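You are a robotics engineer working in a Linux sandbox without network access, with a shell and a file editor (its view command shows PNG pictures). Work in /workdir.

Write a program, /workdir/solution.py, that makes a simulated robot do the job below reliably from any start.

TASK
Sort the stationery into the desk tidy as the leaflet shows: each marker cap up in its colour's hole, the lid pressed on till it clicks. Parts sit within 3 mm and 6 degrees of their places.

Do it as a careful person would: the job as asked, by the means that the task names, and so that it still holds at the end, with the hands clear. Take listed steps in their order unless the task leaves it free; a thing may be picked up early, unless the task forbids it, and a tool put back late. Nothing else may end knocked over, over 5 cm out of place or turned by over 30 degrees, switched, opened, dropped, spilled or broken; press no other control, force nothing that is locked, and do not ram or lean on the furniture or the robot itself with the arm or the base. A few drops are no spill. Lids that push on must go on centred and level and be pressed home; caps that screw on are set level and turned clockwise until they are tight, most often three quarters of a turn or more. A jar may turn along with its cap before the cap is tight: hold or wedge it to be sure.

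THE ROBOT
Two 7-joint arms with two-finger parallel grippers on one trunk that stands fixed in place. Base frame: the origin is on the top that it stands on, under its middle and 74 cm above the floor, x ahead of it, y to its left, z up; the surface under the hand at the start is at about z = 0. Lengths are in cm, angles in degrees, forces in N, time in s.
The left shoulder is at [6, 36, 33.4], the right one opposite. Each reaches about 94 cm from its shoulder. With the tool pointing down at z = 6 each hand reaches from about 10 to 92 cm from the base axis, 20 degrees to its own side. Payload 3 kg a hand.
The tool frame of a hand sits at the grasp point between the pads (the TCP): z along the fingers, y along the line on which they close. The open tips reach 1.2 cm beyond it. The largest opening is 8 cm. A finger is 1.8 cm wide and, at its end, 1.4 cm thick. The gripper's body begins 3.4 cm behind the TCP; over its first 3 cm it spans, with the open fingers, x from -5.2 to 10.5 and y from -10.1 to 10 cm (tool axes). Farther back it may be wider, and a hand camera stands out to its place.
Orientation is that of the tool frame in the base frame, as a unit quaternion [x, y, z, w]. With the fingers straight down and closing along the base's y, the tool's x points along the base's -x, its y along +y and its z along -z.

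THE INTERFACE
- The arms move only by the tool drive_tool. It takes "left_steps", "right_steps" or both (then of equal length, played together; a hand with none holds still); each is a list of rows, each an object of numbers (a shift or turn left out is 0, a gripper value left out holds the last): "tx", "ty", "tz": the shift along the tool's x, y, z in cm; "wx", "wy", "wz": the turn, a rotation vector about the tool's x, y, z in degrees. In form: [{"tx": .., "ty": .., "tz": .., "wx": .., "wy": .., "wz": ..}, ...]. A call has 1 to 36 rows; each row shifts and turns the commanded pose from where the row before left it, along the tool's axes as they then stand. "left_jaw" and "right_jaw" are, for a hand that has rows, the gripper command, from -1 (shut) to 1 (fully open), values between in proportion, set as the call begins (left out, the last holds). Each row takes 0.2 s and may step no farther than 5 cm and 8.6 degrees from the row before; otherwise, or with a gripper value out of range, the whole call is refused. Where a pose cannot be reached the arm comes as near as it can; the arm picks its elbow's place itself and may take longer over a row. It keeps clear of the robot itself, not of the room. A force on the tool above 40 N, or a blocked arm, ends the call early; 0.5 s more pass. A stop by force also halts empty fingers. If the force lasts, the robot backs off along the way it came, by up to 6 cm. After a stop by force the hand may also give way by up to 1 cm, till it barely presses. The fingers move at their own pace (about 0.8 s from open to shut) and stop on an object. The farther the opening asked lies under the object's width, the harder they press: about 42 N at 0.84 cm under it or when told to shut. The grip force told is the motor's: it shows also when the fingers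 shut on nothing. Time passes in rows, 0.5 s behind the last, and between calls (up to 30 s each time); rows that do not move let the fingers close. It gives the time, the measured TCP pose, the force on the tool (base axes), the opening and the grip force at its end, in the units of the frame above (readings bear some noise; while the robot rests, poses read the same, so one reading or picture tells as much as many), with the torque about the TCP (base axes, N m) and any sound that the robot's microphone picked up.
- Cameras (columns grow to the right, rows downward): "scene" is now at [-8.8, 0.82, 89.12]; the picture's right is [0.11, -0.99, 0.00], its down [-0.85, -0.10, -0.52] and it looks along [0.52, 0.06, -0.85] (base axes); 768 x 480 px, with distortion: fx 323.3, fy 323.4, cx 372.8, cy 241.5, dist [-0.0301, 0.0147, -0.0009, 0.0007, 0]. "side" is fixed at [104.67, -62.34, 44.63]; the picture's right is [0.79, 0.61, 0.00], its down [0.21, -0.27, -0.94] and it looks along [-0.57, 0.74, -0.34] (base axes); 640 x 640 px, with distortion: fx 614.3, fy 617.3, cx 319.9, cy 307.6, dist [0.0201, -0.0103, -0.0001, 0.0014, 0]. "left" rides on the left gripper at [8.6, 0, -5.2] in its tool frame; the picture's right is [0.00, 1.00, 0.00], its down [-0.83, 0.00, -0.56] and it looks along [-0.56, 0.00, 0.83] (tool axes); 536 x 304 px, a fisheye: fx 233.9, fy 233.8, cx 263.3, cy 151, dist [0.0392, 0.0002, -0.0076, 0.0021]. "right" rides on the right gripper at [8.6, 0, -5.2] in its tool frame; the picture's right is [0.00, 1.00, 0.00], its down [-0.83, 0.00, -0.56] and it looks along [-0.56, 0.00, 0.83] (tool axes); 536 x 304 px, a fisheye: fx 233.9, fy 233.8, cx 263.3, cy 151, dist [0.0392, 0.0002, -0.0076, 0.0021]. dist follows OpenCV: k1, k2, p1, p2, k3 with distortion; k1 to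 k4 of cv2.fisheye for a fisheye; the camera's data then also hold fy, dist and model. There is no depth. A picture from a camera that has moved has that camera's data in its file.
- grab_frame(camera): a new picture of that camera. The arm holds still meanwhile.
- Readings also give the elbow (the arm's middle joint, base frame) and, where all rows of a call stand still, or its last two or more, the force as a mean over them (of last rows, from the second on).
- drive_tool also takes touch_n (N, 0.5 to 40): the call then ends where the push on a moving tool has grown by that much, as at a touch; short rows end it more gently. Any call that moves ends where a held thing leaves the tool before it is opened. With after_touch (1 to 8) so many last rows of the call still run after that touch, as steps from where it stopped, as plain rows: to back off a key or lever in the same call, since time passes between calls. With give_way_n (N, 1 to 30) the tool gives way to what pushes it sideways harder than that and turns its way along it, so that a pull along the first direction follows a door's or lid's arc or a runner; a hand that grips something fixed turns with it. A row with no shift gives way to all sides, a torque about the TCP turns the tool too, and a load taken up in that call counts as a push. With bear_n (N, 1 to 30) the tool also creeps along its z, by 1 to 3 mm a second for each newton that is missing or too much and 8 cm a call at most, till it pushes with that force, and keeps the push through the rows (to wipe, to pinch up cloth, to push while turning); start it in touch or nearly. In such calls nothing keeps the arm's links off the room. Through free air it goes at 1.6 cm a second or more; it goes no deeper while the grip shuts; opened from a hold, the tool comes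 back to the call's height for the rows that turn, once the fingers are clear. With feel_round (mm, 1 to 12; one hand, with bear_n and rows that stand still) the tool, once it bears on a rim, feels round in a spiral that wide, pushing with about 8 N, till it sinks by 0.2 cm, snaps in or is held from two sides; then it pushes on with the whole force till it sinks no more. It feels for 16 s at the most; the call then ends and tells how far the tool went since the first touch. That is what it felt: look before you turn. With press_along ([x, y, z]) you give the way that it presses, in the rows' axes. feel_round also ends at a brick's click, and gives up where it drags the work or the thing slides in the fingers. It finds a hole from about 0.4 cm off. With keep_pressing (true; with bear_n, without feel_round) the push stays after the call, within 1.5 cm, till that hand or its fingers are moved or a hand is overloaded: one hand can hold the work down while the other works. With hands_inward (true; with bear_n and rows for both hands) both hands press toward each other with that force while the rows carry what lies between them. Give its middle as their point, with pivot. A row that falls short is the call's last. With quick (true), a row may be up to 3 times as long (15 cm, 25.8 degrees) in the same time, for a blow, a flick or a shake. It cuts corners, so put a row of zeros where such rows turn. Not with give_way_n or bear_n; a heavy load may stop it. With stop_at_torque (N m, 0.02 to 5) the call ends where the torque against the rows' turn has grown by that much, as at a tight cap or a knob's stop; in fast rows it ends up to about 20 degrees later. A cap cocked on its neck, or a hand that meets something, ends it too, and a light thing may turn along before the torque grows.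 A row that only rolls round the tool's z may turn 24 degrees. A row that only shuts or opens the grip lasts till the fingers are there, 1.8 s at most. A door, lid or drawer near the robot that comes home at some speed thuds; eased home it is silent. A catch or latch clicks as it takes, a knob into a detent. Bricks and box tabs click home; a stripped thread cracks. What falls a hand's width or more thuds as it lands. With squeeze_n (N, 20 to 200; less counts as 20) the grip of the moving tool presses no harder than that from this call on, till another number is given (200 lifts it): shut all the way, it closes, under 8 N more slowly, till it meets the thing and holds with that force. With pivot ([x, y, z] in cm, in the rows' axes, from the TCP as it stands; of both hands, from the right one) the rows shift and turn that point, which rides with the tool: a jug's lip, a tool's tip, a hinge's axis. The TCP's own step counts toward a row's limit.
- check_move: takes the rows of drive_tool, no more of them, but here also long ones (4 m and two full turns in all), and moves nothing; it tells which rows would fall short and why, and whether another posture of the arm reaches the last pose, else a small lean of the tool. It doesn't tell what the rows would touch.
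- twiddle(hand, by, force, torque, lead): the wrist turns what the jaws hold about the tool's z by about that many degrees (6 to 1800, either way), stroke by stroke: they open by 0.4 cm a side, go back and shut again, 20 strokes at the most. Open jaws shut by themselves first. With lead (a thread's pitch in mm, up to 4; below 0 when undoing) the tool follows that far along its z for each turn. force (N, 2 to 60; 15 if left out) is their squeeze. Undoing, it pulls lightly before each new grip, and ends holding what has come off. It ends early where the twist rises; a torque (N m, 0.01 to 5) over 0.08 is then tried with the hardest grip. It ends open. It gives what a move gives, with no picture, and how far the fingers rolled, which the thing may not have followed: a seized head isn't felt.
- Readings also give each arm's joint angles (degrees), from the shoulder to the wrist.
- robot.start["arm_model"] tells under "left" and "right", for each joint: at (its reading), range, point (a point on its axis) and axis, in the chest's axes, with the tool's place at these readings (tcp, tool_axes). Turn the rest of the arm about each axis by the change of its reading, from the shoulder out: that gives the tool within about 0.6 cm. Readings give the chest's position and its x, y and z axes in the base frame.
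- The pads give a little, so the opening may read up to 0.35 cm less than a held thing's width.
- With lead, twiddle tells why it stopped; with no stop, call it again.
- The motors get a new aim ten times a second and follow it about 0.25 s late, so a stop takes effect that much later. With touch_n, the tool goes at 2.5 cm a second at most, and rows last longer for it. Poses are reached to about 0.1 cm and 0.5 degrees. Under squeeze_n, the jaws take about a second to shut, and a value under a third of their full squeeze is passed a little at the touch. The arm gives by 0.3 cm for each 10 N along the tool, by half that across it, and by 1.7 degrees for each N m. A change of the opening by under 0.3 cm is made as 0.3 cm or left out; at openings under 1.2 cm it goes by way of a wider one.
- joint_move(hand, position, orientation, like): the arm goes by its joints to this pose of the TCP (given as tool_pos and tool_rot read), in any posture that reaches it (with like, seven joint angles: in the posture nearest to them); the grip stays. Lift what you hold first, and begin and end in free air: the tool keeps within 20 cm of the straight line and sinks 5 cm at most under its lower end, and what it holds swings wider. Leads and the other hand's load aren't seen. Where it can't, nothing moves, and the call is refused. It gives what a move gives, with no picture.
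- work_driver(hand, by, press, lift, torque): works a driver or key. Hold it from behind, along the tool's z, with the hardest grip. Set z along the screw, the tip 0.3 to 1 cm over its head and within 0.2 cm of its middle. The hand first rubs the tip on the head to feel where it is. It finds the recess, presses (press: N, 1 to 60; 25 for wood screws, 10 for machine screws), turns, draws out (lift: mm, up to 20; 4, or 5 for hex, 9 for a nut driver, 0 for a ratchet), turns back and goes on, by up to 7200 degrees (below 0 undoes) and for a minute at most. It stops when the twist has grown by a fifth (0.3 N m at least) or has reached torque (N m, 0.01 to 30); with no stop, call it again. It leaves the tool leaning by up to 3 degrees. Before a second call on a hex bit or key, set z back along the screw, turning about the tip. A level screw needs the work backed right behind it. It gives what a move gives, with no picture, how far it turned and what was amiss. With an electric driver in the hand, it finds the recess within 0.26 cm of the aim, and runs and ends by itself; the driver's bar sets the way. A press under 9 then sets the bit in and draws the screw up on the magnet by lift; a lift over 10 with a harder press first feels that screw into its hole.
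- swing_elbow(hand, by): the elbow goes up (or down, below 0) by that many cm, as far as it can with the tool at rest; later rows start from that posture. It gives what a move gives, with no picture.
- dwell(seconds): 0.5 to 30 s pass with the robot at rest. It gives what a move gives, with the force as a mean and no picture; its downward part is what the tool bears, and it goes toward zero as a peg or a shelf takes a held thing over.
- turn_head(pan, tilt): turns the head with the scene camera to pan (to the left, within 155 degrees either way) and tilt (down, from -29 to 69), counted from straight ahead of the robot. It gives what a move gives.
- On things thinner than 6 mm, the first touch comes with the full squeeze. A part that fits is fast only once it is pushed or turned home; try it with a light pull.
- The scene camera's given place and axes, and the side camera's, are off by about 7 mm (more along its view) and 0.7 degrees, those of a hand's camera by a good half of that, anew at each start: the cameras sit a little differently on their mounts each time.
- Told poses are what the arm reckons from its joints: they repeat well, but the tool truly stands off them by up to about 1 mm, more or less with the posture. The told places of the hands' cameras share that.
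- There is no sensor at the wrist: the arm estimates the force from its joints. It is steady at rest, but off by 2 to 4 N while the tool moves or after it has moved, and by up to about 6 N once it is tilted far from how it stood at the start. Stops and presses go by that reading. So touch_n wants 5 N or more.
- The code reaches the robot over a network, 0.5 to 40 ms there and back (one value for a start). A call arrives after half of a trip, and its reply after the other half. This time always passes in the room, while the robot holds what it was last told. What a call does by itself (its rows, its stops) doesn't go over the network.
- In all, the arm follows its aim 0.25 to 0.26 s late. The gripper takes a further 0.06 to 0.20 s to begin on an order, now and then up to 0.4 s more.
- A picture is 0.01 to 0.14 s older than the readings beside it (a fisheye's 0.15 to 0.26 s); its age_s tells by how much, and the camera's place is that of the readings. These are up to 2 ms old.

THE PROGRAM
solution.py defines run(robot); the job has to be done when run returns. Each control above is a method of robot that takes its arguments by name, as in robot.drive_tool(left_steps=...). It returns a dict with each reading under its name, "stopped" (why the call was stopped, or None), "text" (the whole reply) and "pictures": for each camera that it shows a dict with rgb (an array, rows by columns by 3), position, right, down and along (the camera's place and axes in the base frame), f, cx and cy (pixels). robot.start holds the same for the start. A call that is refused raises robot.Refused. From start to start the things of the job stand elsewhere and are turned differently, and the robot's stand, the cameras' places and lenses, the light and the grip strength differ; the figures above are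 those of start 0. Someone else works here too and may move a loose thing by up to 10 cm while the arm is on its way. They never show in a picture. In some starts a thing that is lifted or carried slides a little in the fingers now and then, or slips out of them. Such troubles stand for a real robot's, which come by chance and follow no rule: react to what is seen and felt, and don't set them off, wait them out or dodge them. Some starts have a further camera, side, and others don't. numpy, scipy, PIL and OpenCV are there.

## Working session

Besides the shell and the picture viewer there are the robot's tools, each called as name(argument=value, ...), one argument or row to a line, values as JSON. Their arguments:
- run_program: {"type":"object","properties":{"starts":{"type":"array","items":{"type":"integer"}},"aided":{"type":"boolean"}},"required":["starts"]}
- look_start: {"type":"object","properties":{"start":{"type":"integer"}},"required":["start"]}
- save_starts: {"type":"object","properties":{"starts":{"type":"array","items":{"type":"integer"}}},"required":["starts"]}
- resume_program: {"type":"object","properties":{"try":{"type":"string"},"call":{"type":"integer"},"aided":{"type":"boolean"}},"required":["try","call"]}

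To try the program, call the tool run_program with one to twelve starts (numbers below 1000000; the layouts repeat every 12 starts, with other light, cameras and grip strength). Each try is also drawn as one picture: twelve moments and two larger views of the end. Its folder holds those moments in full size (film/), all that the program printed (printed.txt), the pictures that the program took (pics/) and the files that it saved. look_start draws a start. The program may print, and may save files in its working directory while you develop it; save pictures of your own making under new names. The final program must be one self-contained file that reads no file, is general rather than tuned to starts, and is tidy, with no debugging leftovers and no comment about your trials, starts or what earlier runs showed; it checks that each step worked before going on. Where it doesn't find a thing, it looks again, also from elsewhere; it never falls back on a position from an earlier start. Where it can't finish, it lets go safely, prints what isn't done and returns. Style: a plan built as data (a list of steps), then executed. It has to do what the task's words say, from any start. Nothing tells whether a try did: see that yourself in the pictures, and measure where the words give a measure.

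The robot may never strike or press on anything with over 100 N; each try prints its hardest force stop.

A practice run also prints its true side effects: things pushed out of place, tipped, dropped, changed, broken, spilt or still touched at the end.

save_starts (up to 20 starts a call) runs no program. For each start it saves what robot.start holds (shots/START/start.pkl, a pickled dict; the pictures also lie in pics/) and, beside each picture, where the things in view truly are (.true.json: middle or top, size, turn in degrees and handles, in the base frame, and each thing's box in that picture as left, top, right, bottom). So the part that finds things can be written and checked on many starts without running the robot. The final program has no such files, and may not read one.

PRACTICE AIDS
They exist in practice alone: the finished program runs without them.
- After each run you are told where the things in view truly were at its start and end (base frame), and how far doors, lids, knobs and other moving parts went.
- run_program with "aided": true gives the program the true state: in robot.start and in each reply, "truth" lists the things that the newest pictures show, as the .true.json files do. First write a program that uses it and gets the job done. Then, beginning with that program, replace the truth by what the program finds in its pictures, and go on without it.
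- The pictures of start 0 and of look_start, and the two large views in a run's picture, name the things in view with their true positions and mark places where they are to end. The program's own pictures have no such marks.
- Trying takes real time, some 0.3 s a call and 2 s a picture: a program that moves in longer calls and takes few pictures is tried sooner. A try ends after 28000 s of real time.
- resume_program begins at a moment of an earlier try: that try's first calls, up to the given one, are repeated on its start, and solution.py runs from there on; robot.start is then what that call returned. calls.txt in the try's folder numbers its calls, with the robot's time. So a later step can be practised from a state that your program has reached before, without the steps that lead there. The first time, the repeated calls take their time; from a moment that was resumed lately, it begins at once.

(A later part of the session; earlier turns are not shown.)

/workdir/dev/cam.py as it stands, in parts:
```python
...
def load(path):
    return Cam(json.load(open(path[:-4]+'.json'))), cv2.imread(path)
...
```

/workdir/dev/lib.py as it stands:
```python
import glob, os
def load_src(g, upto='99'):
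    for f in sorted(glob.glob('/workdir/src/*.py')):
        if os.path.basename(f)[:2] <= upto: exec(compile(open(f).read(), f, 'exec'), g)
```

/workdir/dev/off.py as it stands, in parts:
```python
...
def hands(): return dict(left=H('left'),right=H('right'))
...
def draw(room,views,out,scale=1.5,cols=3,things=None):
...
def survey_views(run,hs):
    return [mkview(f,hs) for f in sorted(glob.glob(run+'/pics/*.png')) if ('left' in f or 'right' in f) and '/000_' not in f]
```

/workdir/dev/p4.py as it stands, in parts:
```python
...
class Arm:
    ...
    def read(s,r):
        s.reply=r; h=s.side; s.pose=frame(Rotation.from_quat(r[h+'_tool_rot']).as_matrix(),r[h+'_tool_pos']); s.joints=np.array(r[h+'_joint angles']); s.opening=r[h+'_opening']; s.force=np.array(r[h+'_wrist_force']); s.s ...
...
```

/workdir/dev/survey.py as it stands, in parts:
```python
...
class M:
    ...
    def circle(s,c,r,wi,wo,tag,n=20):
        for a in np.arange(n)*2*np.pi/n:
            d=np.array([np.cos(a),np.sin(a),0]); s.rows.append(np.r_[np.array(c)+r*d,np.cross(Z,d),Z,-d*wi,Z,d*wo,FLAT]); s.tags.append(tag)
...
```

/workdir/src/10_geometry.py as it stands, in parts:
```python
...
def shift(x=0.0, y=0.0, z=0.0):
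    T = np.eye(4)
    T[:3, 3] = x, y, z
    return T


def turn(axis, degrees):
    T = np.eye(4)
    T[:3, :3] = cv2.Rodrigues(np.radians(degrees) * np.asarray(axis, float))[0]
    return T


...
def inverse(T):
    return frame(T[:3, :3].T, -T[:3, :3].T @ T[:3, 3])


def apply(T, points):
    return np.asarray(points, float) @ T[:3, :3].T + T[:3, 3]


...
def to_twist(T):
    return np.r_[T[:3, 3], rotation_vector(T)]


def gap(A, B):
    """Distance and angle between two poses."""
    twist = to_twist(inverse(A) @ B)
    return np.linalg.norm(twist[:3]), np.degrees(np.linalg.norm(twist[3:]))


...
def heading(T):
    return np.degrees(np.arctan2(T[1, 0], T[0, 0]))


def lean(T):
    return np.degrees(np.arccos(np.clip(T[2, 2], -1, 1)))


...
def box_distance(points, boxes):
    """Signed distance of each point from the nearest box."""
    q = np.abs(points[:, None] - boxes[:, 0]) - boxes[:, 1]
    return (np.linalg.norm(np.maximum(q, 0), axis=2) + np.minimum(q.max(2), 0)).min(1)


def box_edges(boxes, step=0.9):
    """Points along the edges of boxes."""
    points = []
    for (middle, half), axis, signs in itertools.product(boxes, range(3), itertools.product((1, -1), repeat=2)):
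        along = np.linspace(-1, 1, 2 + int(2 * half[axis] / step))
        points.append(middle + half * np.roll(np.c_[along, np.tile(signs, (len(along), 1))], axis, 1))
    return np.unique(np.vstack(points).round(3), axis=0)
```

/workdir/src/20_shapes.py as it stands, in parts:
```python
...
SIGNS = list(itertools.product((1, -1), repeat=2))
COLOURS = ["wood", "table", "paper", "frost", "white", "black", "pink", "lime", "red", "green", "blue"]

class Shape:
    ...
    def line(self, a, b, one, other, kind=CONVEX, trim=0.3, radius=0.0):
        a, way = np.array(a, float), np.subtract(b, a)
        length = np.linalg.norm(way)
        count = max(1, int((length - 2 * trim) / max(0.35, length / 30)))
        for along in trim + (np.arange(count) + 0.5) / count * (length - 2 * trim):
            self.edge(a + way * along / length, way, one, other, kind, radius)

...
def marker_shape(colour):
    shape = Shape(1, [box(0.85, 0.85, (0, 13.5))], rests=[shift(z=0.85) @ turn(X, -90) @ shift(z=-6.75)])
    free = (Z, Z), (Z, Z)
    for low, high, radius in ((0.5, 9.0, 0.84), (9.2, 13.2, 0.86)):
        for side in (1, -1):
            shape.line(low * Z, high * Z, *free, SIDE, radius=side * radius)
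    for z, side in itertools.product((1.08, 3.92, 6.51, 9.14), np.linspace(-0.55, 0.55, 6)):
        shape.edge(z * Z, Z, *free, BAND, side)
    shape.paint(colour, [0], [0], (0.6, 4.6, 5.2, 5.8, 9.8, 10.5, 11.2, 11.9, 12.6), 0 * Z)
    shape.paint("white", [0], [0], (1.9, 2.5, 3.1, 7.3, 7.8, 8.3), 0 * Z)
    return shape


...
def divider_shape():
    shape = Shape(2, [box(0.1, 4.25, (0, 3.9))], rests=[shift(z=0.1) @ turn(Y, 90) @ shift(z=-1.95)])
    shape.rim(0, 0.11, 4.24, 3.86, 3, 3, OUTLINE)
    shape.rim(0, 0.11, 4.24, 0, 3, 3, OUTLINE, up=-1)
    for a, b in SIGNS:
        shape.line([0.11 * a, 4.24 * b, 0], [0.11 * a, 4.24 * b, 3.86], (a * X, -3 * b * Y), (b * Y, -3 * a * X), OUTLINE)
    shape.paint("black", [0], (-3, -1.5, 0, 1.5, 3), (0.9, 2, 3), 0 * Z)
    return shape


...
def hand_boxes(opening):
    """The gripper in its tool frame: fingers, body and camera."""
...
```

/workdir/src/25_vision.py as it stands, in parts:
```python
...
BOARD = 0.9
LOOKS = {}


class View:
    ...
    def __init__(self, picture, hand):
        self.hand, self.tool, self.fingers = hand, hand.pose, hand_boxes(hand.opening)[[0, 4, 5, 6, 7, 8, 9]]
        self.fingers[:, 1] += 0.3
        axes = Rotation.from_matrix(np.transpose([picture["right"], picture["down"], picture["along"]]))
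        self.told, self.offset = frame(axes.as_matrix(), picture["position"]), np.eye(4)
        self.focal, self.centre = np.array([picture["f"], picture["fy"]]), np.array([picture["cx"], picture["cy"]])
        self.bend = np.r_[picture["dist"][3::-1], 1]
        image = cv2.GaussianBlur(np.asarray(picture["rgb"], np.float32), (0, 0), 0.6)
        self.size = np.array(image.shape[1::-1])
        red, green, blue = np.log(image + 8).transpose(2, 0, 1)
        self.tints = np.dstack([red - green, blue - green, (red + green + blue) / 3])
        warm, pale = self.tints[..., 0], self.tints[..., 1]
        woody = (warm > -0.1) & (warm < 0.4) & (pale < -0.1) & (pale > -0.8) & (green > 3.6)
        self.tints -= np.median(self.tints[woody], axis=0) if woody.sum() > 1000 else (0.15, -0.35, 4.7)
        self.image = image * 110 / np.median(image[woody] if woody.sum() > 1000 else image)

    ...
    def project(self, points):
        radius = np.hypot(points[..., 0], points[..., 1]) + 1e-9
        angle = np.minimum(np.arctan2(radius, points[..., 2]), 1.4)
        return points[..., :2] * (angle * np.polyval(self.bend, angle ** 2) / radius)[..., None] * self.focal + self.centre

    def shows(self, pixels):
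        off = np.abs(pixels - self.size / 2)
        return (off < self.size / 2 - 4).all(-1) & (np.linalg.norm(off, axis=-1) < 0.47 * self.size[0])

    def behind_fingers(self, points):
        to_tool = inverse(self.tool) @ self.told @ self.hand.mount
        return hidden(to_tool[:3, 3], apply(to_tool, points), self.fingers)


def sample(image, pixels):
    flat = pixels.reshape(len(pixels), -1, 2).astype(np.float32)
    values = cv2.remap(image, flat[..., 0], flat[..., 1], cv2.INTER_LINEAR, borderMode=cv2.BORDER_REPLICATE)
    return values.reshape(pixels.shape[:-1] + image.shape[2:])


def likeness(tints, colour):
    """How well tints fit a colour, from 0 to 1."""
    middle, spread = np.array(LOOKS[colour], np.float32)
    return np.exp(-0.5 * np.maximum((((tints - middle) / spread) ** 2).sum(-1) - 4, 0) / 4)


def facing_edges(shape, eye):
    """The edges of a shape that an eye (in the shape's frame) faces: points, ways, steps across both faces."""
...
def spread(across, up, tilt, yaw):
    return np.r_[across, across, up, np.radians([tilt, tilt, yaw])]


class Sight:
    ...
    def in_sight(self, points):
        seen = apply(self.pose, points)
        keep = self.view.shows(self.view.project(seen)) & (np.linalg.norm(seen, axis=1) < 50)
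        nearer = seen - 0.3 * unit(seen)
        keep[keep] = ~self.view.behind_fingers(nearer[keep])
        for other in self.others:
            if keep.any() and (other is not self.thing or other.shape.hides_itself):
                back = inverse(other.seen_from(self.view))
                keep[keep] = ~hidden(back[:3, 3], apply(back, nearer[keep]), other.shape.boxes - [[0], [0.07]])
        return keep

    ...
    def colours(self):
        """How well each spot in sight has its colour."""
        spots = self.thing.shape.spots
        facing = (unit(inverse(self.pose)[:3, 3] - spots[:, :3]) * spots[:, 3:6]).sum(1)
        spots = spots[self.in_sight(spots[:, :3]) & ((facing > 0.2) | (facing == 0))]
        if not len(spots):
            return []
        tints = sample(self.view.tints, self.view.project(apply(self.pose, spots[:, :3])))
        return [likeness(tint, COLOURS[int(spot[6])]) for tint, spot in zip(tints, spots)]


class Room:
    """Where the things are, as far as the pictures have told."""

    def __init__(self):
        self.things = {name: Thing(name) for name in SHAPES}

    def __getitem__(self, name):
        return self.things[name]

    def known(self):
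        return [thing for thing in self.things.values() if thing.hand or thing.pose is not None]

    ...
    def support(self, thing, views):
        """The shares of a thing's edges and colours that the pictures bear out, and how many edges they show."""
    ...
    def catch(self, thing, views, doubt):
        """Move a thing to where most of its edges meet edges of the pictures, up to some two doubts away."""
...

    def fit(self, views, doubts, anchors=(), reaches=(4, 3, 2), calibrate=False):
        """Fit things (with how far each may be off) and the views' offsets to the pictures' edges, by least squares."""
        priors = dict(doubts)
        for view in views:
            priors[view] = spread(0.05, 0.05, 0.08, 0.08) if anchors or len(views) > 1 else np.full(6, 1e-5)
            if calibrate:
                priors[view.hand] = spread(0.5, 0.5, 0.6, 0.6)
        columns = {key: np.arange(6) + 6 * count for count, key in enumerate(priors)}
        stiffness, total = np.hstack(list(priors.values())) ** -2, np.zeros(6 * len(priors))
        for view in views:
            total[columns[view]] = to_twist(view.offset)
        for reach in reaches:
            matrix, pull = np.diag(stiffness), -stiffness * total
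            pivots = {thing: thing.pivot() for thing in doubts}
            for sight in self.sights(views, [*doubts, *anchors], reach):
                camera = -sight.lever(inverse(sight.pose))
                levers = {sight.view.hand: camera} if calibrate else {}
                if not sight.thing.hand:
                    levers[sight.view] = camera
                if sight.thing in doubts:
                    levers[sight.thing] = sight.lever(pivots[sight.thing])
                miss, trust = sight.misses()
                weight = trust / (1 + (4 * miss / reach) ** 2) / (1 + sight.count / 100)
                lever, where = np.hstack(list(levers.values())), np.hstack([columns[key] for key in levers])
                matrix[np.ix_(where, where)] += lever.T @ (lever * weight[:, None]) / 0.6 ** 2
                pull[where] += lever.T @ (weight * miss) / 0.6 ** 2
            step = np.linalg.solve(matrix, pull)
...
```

```bash
cd /workdir && sed -i 's/(1.08, 3.92, 6.51, 9.14)/(1.19, 4.03, 6.62, 9.25)/' src/20_shapes.py && python3 -c "
import pickle,numpy as np
np.set_printoptions(precision=2,suppress=True,linewidth=200)
d,t=pickle.load(open('dev/cal.pkl','rb'))
for c,v in t.items():
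    for n in sorted({x[0].split()[-1] for x in v}):
        a=np.array([x[2:] for x in v if x[0].split()[-1]==n]); print('%-6s %-8s'%(c,n),len(a),np.percentile(a,50,axis=0),'lo',np.percentile(a,5,axis=0),'hi',np.percentile(a,95,axis=0))
"
```

```text
wood   base     1815 [ 0.06 -0.11  0.05] lo [-0.01 -0.16 -0.13] hi [ 0.1  -0.04  0.15]
wood   holder   110 [-0.02 -0.02 -0.4 ] lo [-0.11 -0.09 -0.71] hi [ 0.07  0.19 -0.16]
frost  case     2185 [-0.19  0.26  0.25] lo [-0.26  0.21  0.12] hi [-0.14  0.33  0.41]
frost  lid      889 [-0.22  0.28  0.21] lo [-0.28  0.23  0.06] hi [-0.16  0.34  0.35]
white  grid     835 [-0.16  0.23  0.49] lo [-0.22  0.21  0.35] hi [-0.13  0.28  0.58]
white  marker   2479 [-0.16  0.24  0.46] lo [-0.22  0.21  0.14] hi [-0.11  0.28  0.6 ]
black  divider  1800 [-0.14  0.24 -0.85] lo [-0.23 -0.05 -1.16] hi [ 0.06  0.31 -0.42]
black  grid     681 [-0.17  0.24 -0.51] lo [-0.26  0.17 -0.91] hi [-0.08  0.31 -0.02]
black  holder   226 [-0.07  0.13 -1.03] lo [-0.22  0.05 -1.28] hi [ 0.01  0.28 -0.41]
black  marker   961 [-0.14  0.23 -0.83] lo [-0.23  0.17 -1.14] hi [-0.06  0.3  -0.06]
black  pot      565 [-0.15  0.21 -1.17] lo [-0.28  0.01 -1.78] hi [-0.    0.34 -0.6 ]
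pink   block    2687 [0.3  0.29 0.25] lo [0.26 0.26 0.16] hi [0.32 0.32 0.33]
pink   clip     790 [0.31 0.29 0.32] lo [0.25 0.25 0.2 ] hi [0.36 0.33 0.42]
lime   clip     728 [-0.27 -0.38 -0.07] lo [-0.32 -0.42 -0.16] hi [-0.22 -0.29  0.03]
red    grid     914 [ 0.56  0.19 -0.16] lo [ 0.16  0.13 -0.4 ] hi [0.81 0.25 0.14]
red    marker   811 [ 0.87  0.14 -0.38] lo [ 0.11  0.09 -0.61] hi [0.97 0.23 0.28]
green  grid     962 [-0.62 -0.08 -0.25] lo [-0.95 -0.18 -0.49] hi [-0.31  0.13  0.1 ]
green  marker   997 [-0.9  -0.22 -0.41] lo [-1.07 -0.28 -0.67] hi [-0.24  0.18  0.39]
blue   grid     819 [-0.3   0.76 -0.16] lo [-0.53  0.45 -0.41] hi [-0.17  0.97  0.16]
blue   marker   1142 [-0.45  0.98 -0.28] lo [-0.58  0.5  -0.5 ] hi [-0.22  1.06  0.26]
```

View /tmp/m.png

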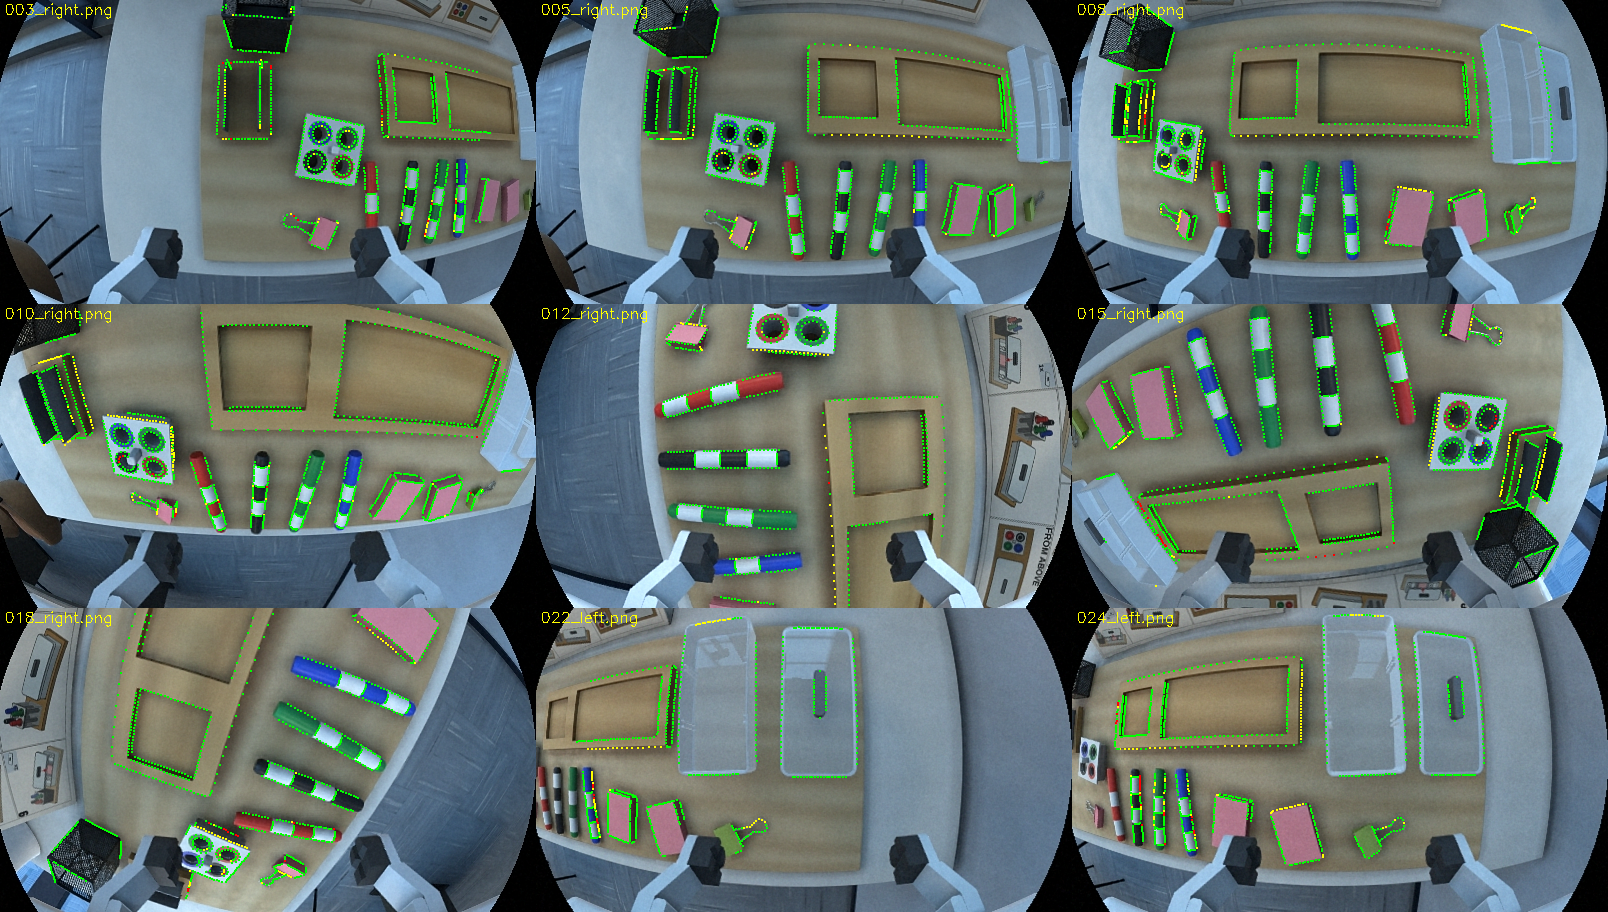

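```bash
cd /workdir && python3 - <<'EOF'
import re
p='src/25_vision.py'; s=open(p).read()
s=s.replace('''LOOKS = {}
''','''LOOKS = {  # middle and spread of log(red / green), log(blue / green) and log(brightness), taken against the wood
    "wood": ((0.03, -0.07, -0.1), (0.05, 0.07, 0.25)), "paper": ((-0.08, 0.2, 0.25), (0.05, 0.05, 0.2)),
    "frost": ((-0.2, 0.27, 0.24), (0.045, 0.04, 0.12)), "white": ((-0.16, 0.23, 0.45), (0.05, 0.04, 0.16)),
    "black": ((-0.15, 0.22, -1.15), (0.1, 0.12, 0.3)), "pink": ((0.3, 0.28, 0.1), (0.05, 0.04, 0.25)),
    "lime": ((-0.27, -0.37, -0.2), (0.05, 0.06, 0.25)), "red": ((0.75, 0.16, -0.3), (0.15, 0.07, 0.25)),
    "green": ((-0.8, -0.15, -0.35), (0.16, 0.1, 0.25)), "blue": ((-0.38, 0.88, -0.25), (0.1, 0.14, 0.25)),
}
''')
s=s.replace('''        self.hand, self.tool, self.fingers = hand, hand.pose, hand_boxes(hand.opening)[[0, 4, 5, 6, 7, 8, 9]]
        self.fingers[:, 1] += 0.3
''','''        self.hand, self.tool = hand, hand.pose
''')
s=s.replace('''        self.size = np.array(image.shape[1::-1])
''','''        height, width = image.shape[:2]
        self.open = cv2.circle(np.zeros((height, width), np.uint8), (width // 2, height // 2), int(0.47 * width), 1, -1)
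        cv2.rectangle(self.open, (0, 0), (width - 1, height - 1), 0, 7)
        for part in hand_boxes(hand.opening)[[0, 4, 5, 6, 7, 8, 9]]:
            outline = self.project(apply(inverse(self.told @ hand.mount) @ self.tool, box_edges([part + [[0], [0.25]]])))
            cv2.fillConvexPoly(self.open, cv2.convexHull(outline.astype(np.int32)), 0)
''')
a=s.index('    def shows('); b=s.index('def sample(')
s=s[:a]+'''    def shows(self, pixels):
        return sample(self.open, pixels) > 0


'''+s[b:]
s=s.replace('''        keep[keep] = ~self.view.behind_fingers(nearer[keep])
''','')
s=s.replace('''def sample(image, pixels):
''','''def sample(image, pixels):
    if not pixels.size:
        return np.zeros(pixels.shape[:-1] + image.shape[2:])
''')
s=s.replace('''        if not len(spots):
            return []
''','')
s=s.replace('''class Room:
''','''class Chart:
    """Pictures laid over each other on level planes, to find things from above."""

    CELL, LEVEL = 0.3, 0.6

    def __init__(self, views, low, high):
        self.views, self.layers = views, {}
        self.places = np.dstack(np.meshgrid(*(np.arange(a, b, self.CELL) for a, b in zip(low, high)), indexing="ij"))

    def layer(self, level, colour):
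        """How well each place on a plane fits a colour or, with none, its edges by twice their angle."""
        if (level, colour) not in self.layers:
            points = np.dstack([self.places, np.full(self.places.shape[:2], level * self.LEVEL)])
            total, weights = 0, 0.1
            for view in self.views:
                seen = apply(inverse(view.camera), points)
                pixels = view.project(seen)
                weight = view.shows(pixels) * (30 / np.maximum(np.linalg.norm(seen, axis=2), 22)) ** 4
                if colour:
                    value = likeness(sample(view.tints, pixels), colour)
                else:
                    along_x, along_y = np.gradient(sample(view.image, pixels), axis=(0, 1))
                    double = ((along_x + 1j * along_y) ** 2).sum(2)
                    value = double / (np.abs(double) + 30)
                total, weights = total + weight * value, weights + weight
            value = total / weights
            self.layers[level, colour] = [cv2.GaussianBlur(part.astype(np.float32), (0, 0), 0.9) for part in (value.real, value.imag)]
        return self.layers[level, colour]

    def candidates(self, shape, rest, count):
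        """The likeliest poses of a shape that stands as given, at any place and heading."""
        point, way, _ = facing_edges(shape, apply(inverse(rest), [0, 0, 35]))
        point, way, spots = apply(rest, point), way @ rest[:3, :3].T, apply(rest, shape.spots[:, :3])
        usable = np.flatnonzero((np.abs(way[:, 2]) < 0.9) & (point[:, 2] < 11))
        usable = usable[np.linspace(0, len(usable) - 1, 50).astype(int)]
        reach = np.linalg.norm(point[:, :2], axis=1).max()
        border, size = int(reach / self.CELL) + 8, self.places.shape[:2]
        period = 360 / min(shape.turns, 4 if lean(rest) < 1 else 1)
        yaws = np.linspace(0, period, int(period / min(10, 45 / reach)), endpoint=False)
        scores = np.zeros((len(yaws), size[0] + 2 * border, size[1] + 2 * border), np.float32)
        for score, yaw in zip(scores, yaws):
            def add(place, value, share):
                i, j = border - np.rint(place[:2] / self.CELL).astype(int)
                score[i:i + size[0], j:j + size[1]] += np.float32(share) * value

            spin = turn(Z, yaw)
            for place, (x, y, _) in zip(apply(spin, point[usable]), apply(spin, way[usable])):
                double = -complex(x, y) ** 2 / (x * x + y * y) / len(usable)
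                for part, share in zip(self.layer(round(place[2] / self.LEVEL), None), (double.real, double.imag)):
                    add(place, part, share)
            for place, spot in zip(apply(spin, spots), shape.spots):
                add(place, self.layer(round(place[2] / self.LEVEL), COLOURS[int(spot[6])])[0], 0.6 / len(spots))
        scores, found = scores[:, border:-border, border:-border], []
        for _ in range(count):
            k, i, j = np.unravel_index(scores.argmax(), scores.shape)
            found.append((scores[k, i, j], shift(*self.places[i, j]) @ turn(Z, yaws[k]) @ rest))
            near = np.abs((yaws - yaws[k] + period / 2) % period - period / 2) < 30
            scores[near, max(i - 7, 0):i + 8, max(j - 7, 0):j + 8] = -1
        return found


class Room:
''')
s+='''
    def taken(self, thing):
        """Whether a thing's middle lies where another thing is known to be."""
        for other in self.known():
            if other is not thing and not other.hand and other.name not in ("holder", "leaflet"):
                outline = other.shape.boxes if other.parent else np.array([[other.shape.middle, other.shape.half]])
                if box_distance(apply(inverse(other.pose), [thing.middle]), outline)[0] < 0.25:
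                    return True
        return False

    def search(self, thing, chart, heights=(BOARD,)):
        """Find a thing anywhere on a chart. Where it isn't found, its pose is None."""
        guesses = [guess for rest in thing.shape.rests for z in heights
                   for guess in chart.candidates(thing.shape, shift(z=z) @ rest, 6)]
        guesses.sort(key=lambda guess: -guess[0])
        trials = []
        for likelihood, thing.pose in guesses:
            if len(trials) < 4 + 2 * len(heights) and not self.taken(thing):
                self.catch(thing, chart.views, spread(0.35, 0.2, 0.5, 3))
                self.fit(chart.views, {thing: spread(0.2, 0.1, 1, 2)}, reaches=(4, 3), steady=True)
                edges, colours, count = self.support(thing, chart.views)
                trials.append((edges * colours * count / (count + 10) + 0.5 * likelihood, thing.pose, edges, colours, likelihood))
        self.trials = trials
        merit, pose = max(trials, key=lambda trial: trial[0], default=(0, None))[:2]
        thing.pose = pose if merit > 0.3 else None
        return thing.pose is not None
'''
s=s.replace("reaches=(4, 3, 2), calibrate=False):","reaches=(4, 3, 2), calibrate=False, steady=False):")
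s=s.replace('''            priors[view] = spread(0.05, 0.05, 0.08, 0.08) if anchors or len(views) > 1 else np.full(6, 1e-5)
''','''            if not steady:
                priors[view] = spread(0.05, 0.05, 0.08, 0.08)
''')
s=s.replace('''        for view in views:
            total[columns[view]] = to_twist(view.offset)
''','''        for view in set(views) & set(priors):
            total[columns[view]] = to_twist(view.offset)
''')
s=s.replace("                if not sight.thing.hand:\n","                if not sight.thing.hand and not steady:\n")
open(p,'w').write(s)
p='src/20_shapes.py'; s=open(p).read()
s=s.replace('"wood", "table", "paper"','"wood", "paper"')
s=s.replace("(0.6, 4.6, 5.2, 5.8, 9.8, 10.5, 11.2, 11.9, 12.6)","(5.0, 5.3, 5.6, 10.2, 10.8, 11.4, 12.0, 12.6)").replace("(1.9, 2.5, 3.1, 7.3, 7.8, 8.3)","(2.2, 2.6, 3.0, 7.6, 7.9, 8.3)")
s=s.replace("rests=[shift(z=0.1) @ turn(Y, 90) @ shift(z=-1.95)]","rests=[shift(z=0.5), shift(z=0.1) @ turn(Y, 90) @ shift(z=-1.95)]")
open(p,'w').write(s)
EOF
cat > dev/t2.py <<'EOF'
exec(open('/workdir/dev/off.py').read())
cal=pickle.load(open('/workdir/dev/cal.pkl','rb'))[0]
for run in sorted(glob.glob('/workdir/runs/009_start1*')):
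    if sys.argv[1:] and run[-3:] not in sys.argv[1:]: continue
    t0=time.time(); hs=hands(); views=survey_views(run,hs); room=Room(); TP=cal[run][1]
    chart=Chart([views[i] for i in (0,1,2,7,8,9)],(20,-45),(82,68)); line=[]
    for t in room.things.values():
        room.search(t,chart); tr=sorted(room.trials,key=lambda x:-x[0])
        c=[P for k,P in TP.items() if k.split()[-1]==t.name.split()[-1] and (k==t.name or 'first' in k or 'second' in k)]
        e=min([(np.linalg.norm(apply(P,t.shape.middle)-t.middle),min(gap(P@turn(Z,360/t.shape.turns*k),t.pose)[1] for k in range(t.shape.turns))) for P in c]) if c and t.pose is not None else (-1,-1)
        other=[x[0] for x in tr if np.linalg.norm(x[1][:3,3]-tr[0][1][:3,3])>1.5 or gap(x[1],tr[0][1])[1]>20]
        line.append('%s %.1f/%.0f m%.2f(%.2f) e%.2f c%.2f l%.2f'%(t.name[:3]+t.name.split()[-1][:2],*e,tr[0][0],(other+[0])[0],*tr[0][2:]))
    print(run[-3:],round(time.time()-t0,1),' | '.join(line), room['leaflet'].pose is not None and (room['leaflet'].pose[:3,3],heading(room['leaflet'].pose)),flush=True)
    draw(room,[views[i] for i in (1,2,4,5,6,9,11,12,13)],'/tmp/m%s.png'%run[-3:],1.0)
EOF
python3 dev/t2.py 120 127
```

```text
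120 21.8 basba 0.5/0 m1.22(0.98) e0.65 c1.00 l1.15 | casca 0.6/0 m1.38(0.96) e0.83 c0.98 l1.18 | lidli 0.5/1 m1.53(0.90) e0.92 c1.00 l1.27 | leale -1.0/-1 m0.40(0.39) e0.00 c0.00 l0.80 | potpo 0.4/1 m1.14(0.76) e0.85 c0.94 l0.75 | grigr 0.4/2 m1.13(0.59) e0.75 c0.81 l1.06 | holho 0.4/1 m0.90(0.66) e0.70 c0.66 l0.90 | firbl 0.7/1 m1.36(1.19) e0.78 c1.00 l1.21 | secbl 0.7/3 m1.19(0.68) e0.68 c1.00 l1.07 | blama 0.4/1 m1.18(0.85) e0.72 c1.00 l0.96 | bluma 0.6/1 m1.21(0.99) e0.72 c0.98 l1.03 | redma 0.6/1 m1.27(1.07) e0.81 c1.00 l1.00 | grema 0.5/1 m1.21(0.94) e0.74 c0.99 l1.01 | pincl 0.6/2 m1.17(0.00) e0.78 c1.00 l0.85 | grecl 0.8/4 m1.15(0.73) e0.81 c1.00 l0.79 | firdi 0.7/1 m1.41(1.23) e0.83 c0.99 l1.31 | secdi 0.2/1 m1.23(0.79) e0.91 c0.87 l1.02 (array([28.7, 11.7,  0.9]), np.float64(175.5665024630542))
127 22.2 basba 0.5/0 m1.37(0.96) e0.81 c1.00 l1.13 | casca 0.5/1 m1.31(1.16) e0.72 c1.00 l1.23 | lidli 0.6/1 m1.59(0.83) e0.97 c1.00 l1.29 | leale -1.0/-1 m0.56(0.49) e0.32 c0.60 l0.85 | potpo 0.4/1 m1.26(0.64) e0.77 c0.96 l1.07 | grigr 0.4/2 m0.98(0.57) e0.64 c0.74 l1.03 | holho -1.0/-1 m0.86(0.60) e0.54 c0.75 l0.92 | firbl -1.0/-1 m0.25(0.00) e0.58 c0.00 l0.49 | secbl -1.0/-1 m0.25(0.00) e0.58 c0.00 l0.49 | blama 31.2/93 m0.86(0.74) e0.63 c1.00 l0.63 | bluma 0.6/1 m1.03(0.68) e0.72 c1.00 l0.68 | redma 0.5/7 m0.91(0.68) e0.64 c1.00 l0.61 | grema 0.4/4 m0.99(0.68) e0.70 c0.99 l0.66 | pincl -1.0/-1 m0.15(0.15) e0.24 c0.00 l0.31 | grecl 0.8/4 m0.31(0.15) e0.62 c0.29 l0.36 | firdi 0.1/1 m1.39(1.30) e0.88 c0.99 l1.18 | secdi 0.3/1 m1.30(0.60) e0.81 c0.97 l1.14 (array([30.25, 16.35,  0.88]), np.float64(171.7175045031989))
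```

View /tmp/m127.png

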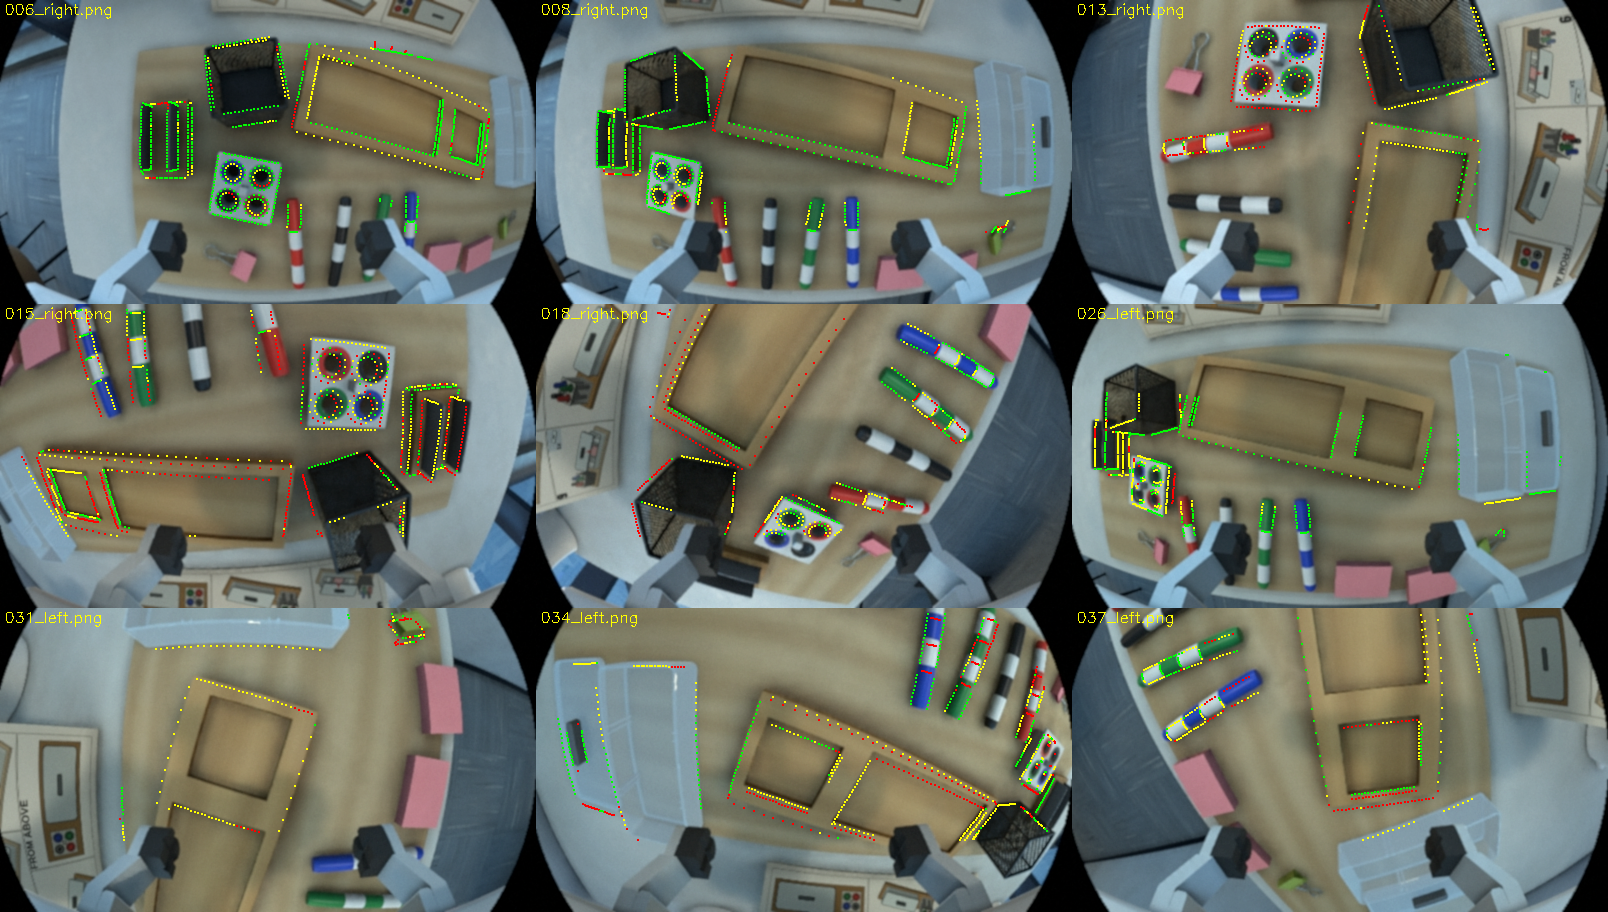

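```bash
cd /workdir && cat dev/leaf.py; ls /tmp/*.png | head -30; python3 dev/leaf.py; ls -t /tmp/*.png dev/*.png *.png 2>/dev/null | head -3
```

```text
from cam import *
import glob
fs=sorted(glob.glob('../runs/002_start5/pics/*_right.png'))[2:26]
n=np.array([0.863,0.08,0.5]); ey=np.array([-0.093,0.996,0]); up=np.cross(n,ey); c=np.array([22.2,7,13.3])
vu=[(9,-14),(9,-5),(9,5),(9,14),(1,14),(1,5),(1,-5),(1,-14),(-5,-14),(-5,-5),(-5,5),(-5,14)]
T={}
for k,(v,u) in enumerate(vu):
    ims=[]
    for f in fs[2*k:2*k+2]:
        cm,im=load(f)
        vv={9:8.5,1:0,-5:-8.5}[v]; uu={-14:-15,-5:-5,5:5,14:15}[u]
        ims.append(rect(cm,im,c+ey*(uu-6.5)+up*(vv+5.5),ey,-up,13,11,40,cv2.INTER_LANCZOS4).astype(np.float32))
    W=np.eye(2,3,dtype=np.float32)
    _,W=cv2.findTransformECC(ims[0].mean(2),ims[1].mean(2),W,cv2.MOTION_AFFINE)
    m=(ims[0]+cv2.warpAffine(ims[1],W,ims[0].shape[1::-1],flags=cv2.INTER_CUBIC+cv2.WARP_INVERSE_MAP,borderMode=cv2.BORDER_REPLICATE))/2
    m=m+0.8*(m-cv2.GaussianBlur(m,(0,0),3))
    T[v,u]=np.clip(m*1.3,0,255).astype(np.uint8)
cv2.imwrite('/tmp/a.png',np.vstack([np.hstack([T[v,u] for u in (-14,-5,5,14)]) for v in (9,1,-5)]))
/tmp/a.png
/tmp/b.png
/tmp/c.png
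/tmp/m.png
/tmp/m120.png
/tmp/m127.png
/tmp/p9.png
/tmp/m127.png
/tmp/m120.png
/tmp/m.pngTraceback (most recent call last):
  File "/workdir/dev/leaf.py", line 14, in <module>
    _,W=cv2.findTransformECC(ims[0].mean(2),ims[1].mean(2),W,cv2.MOTION_AFFINE)
                             ~~~^^^
IndexError: list index out of range
```

```bash
cd /workdir/dev && python3 leaf.py; cp /tmp/a.png /tmp/leaf.png
```

```text
(no output)
```

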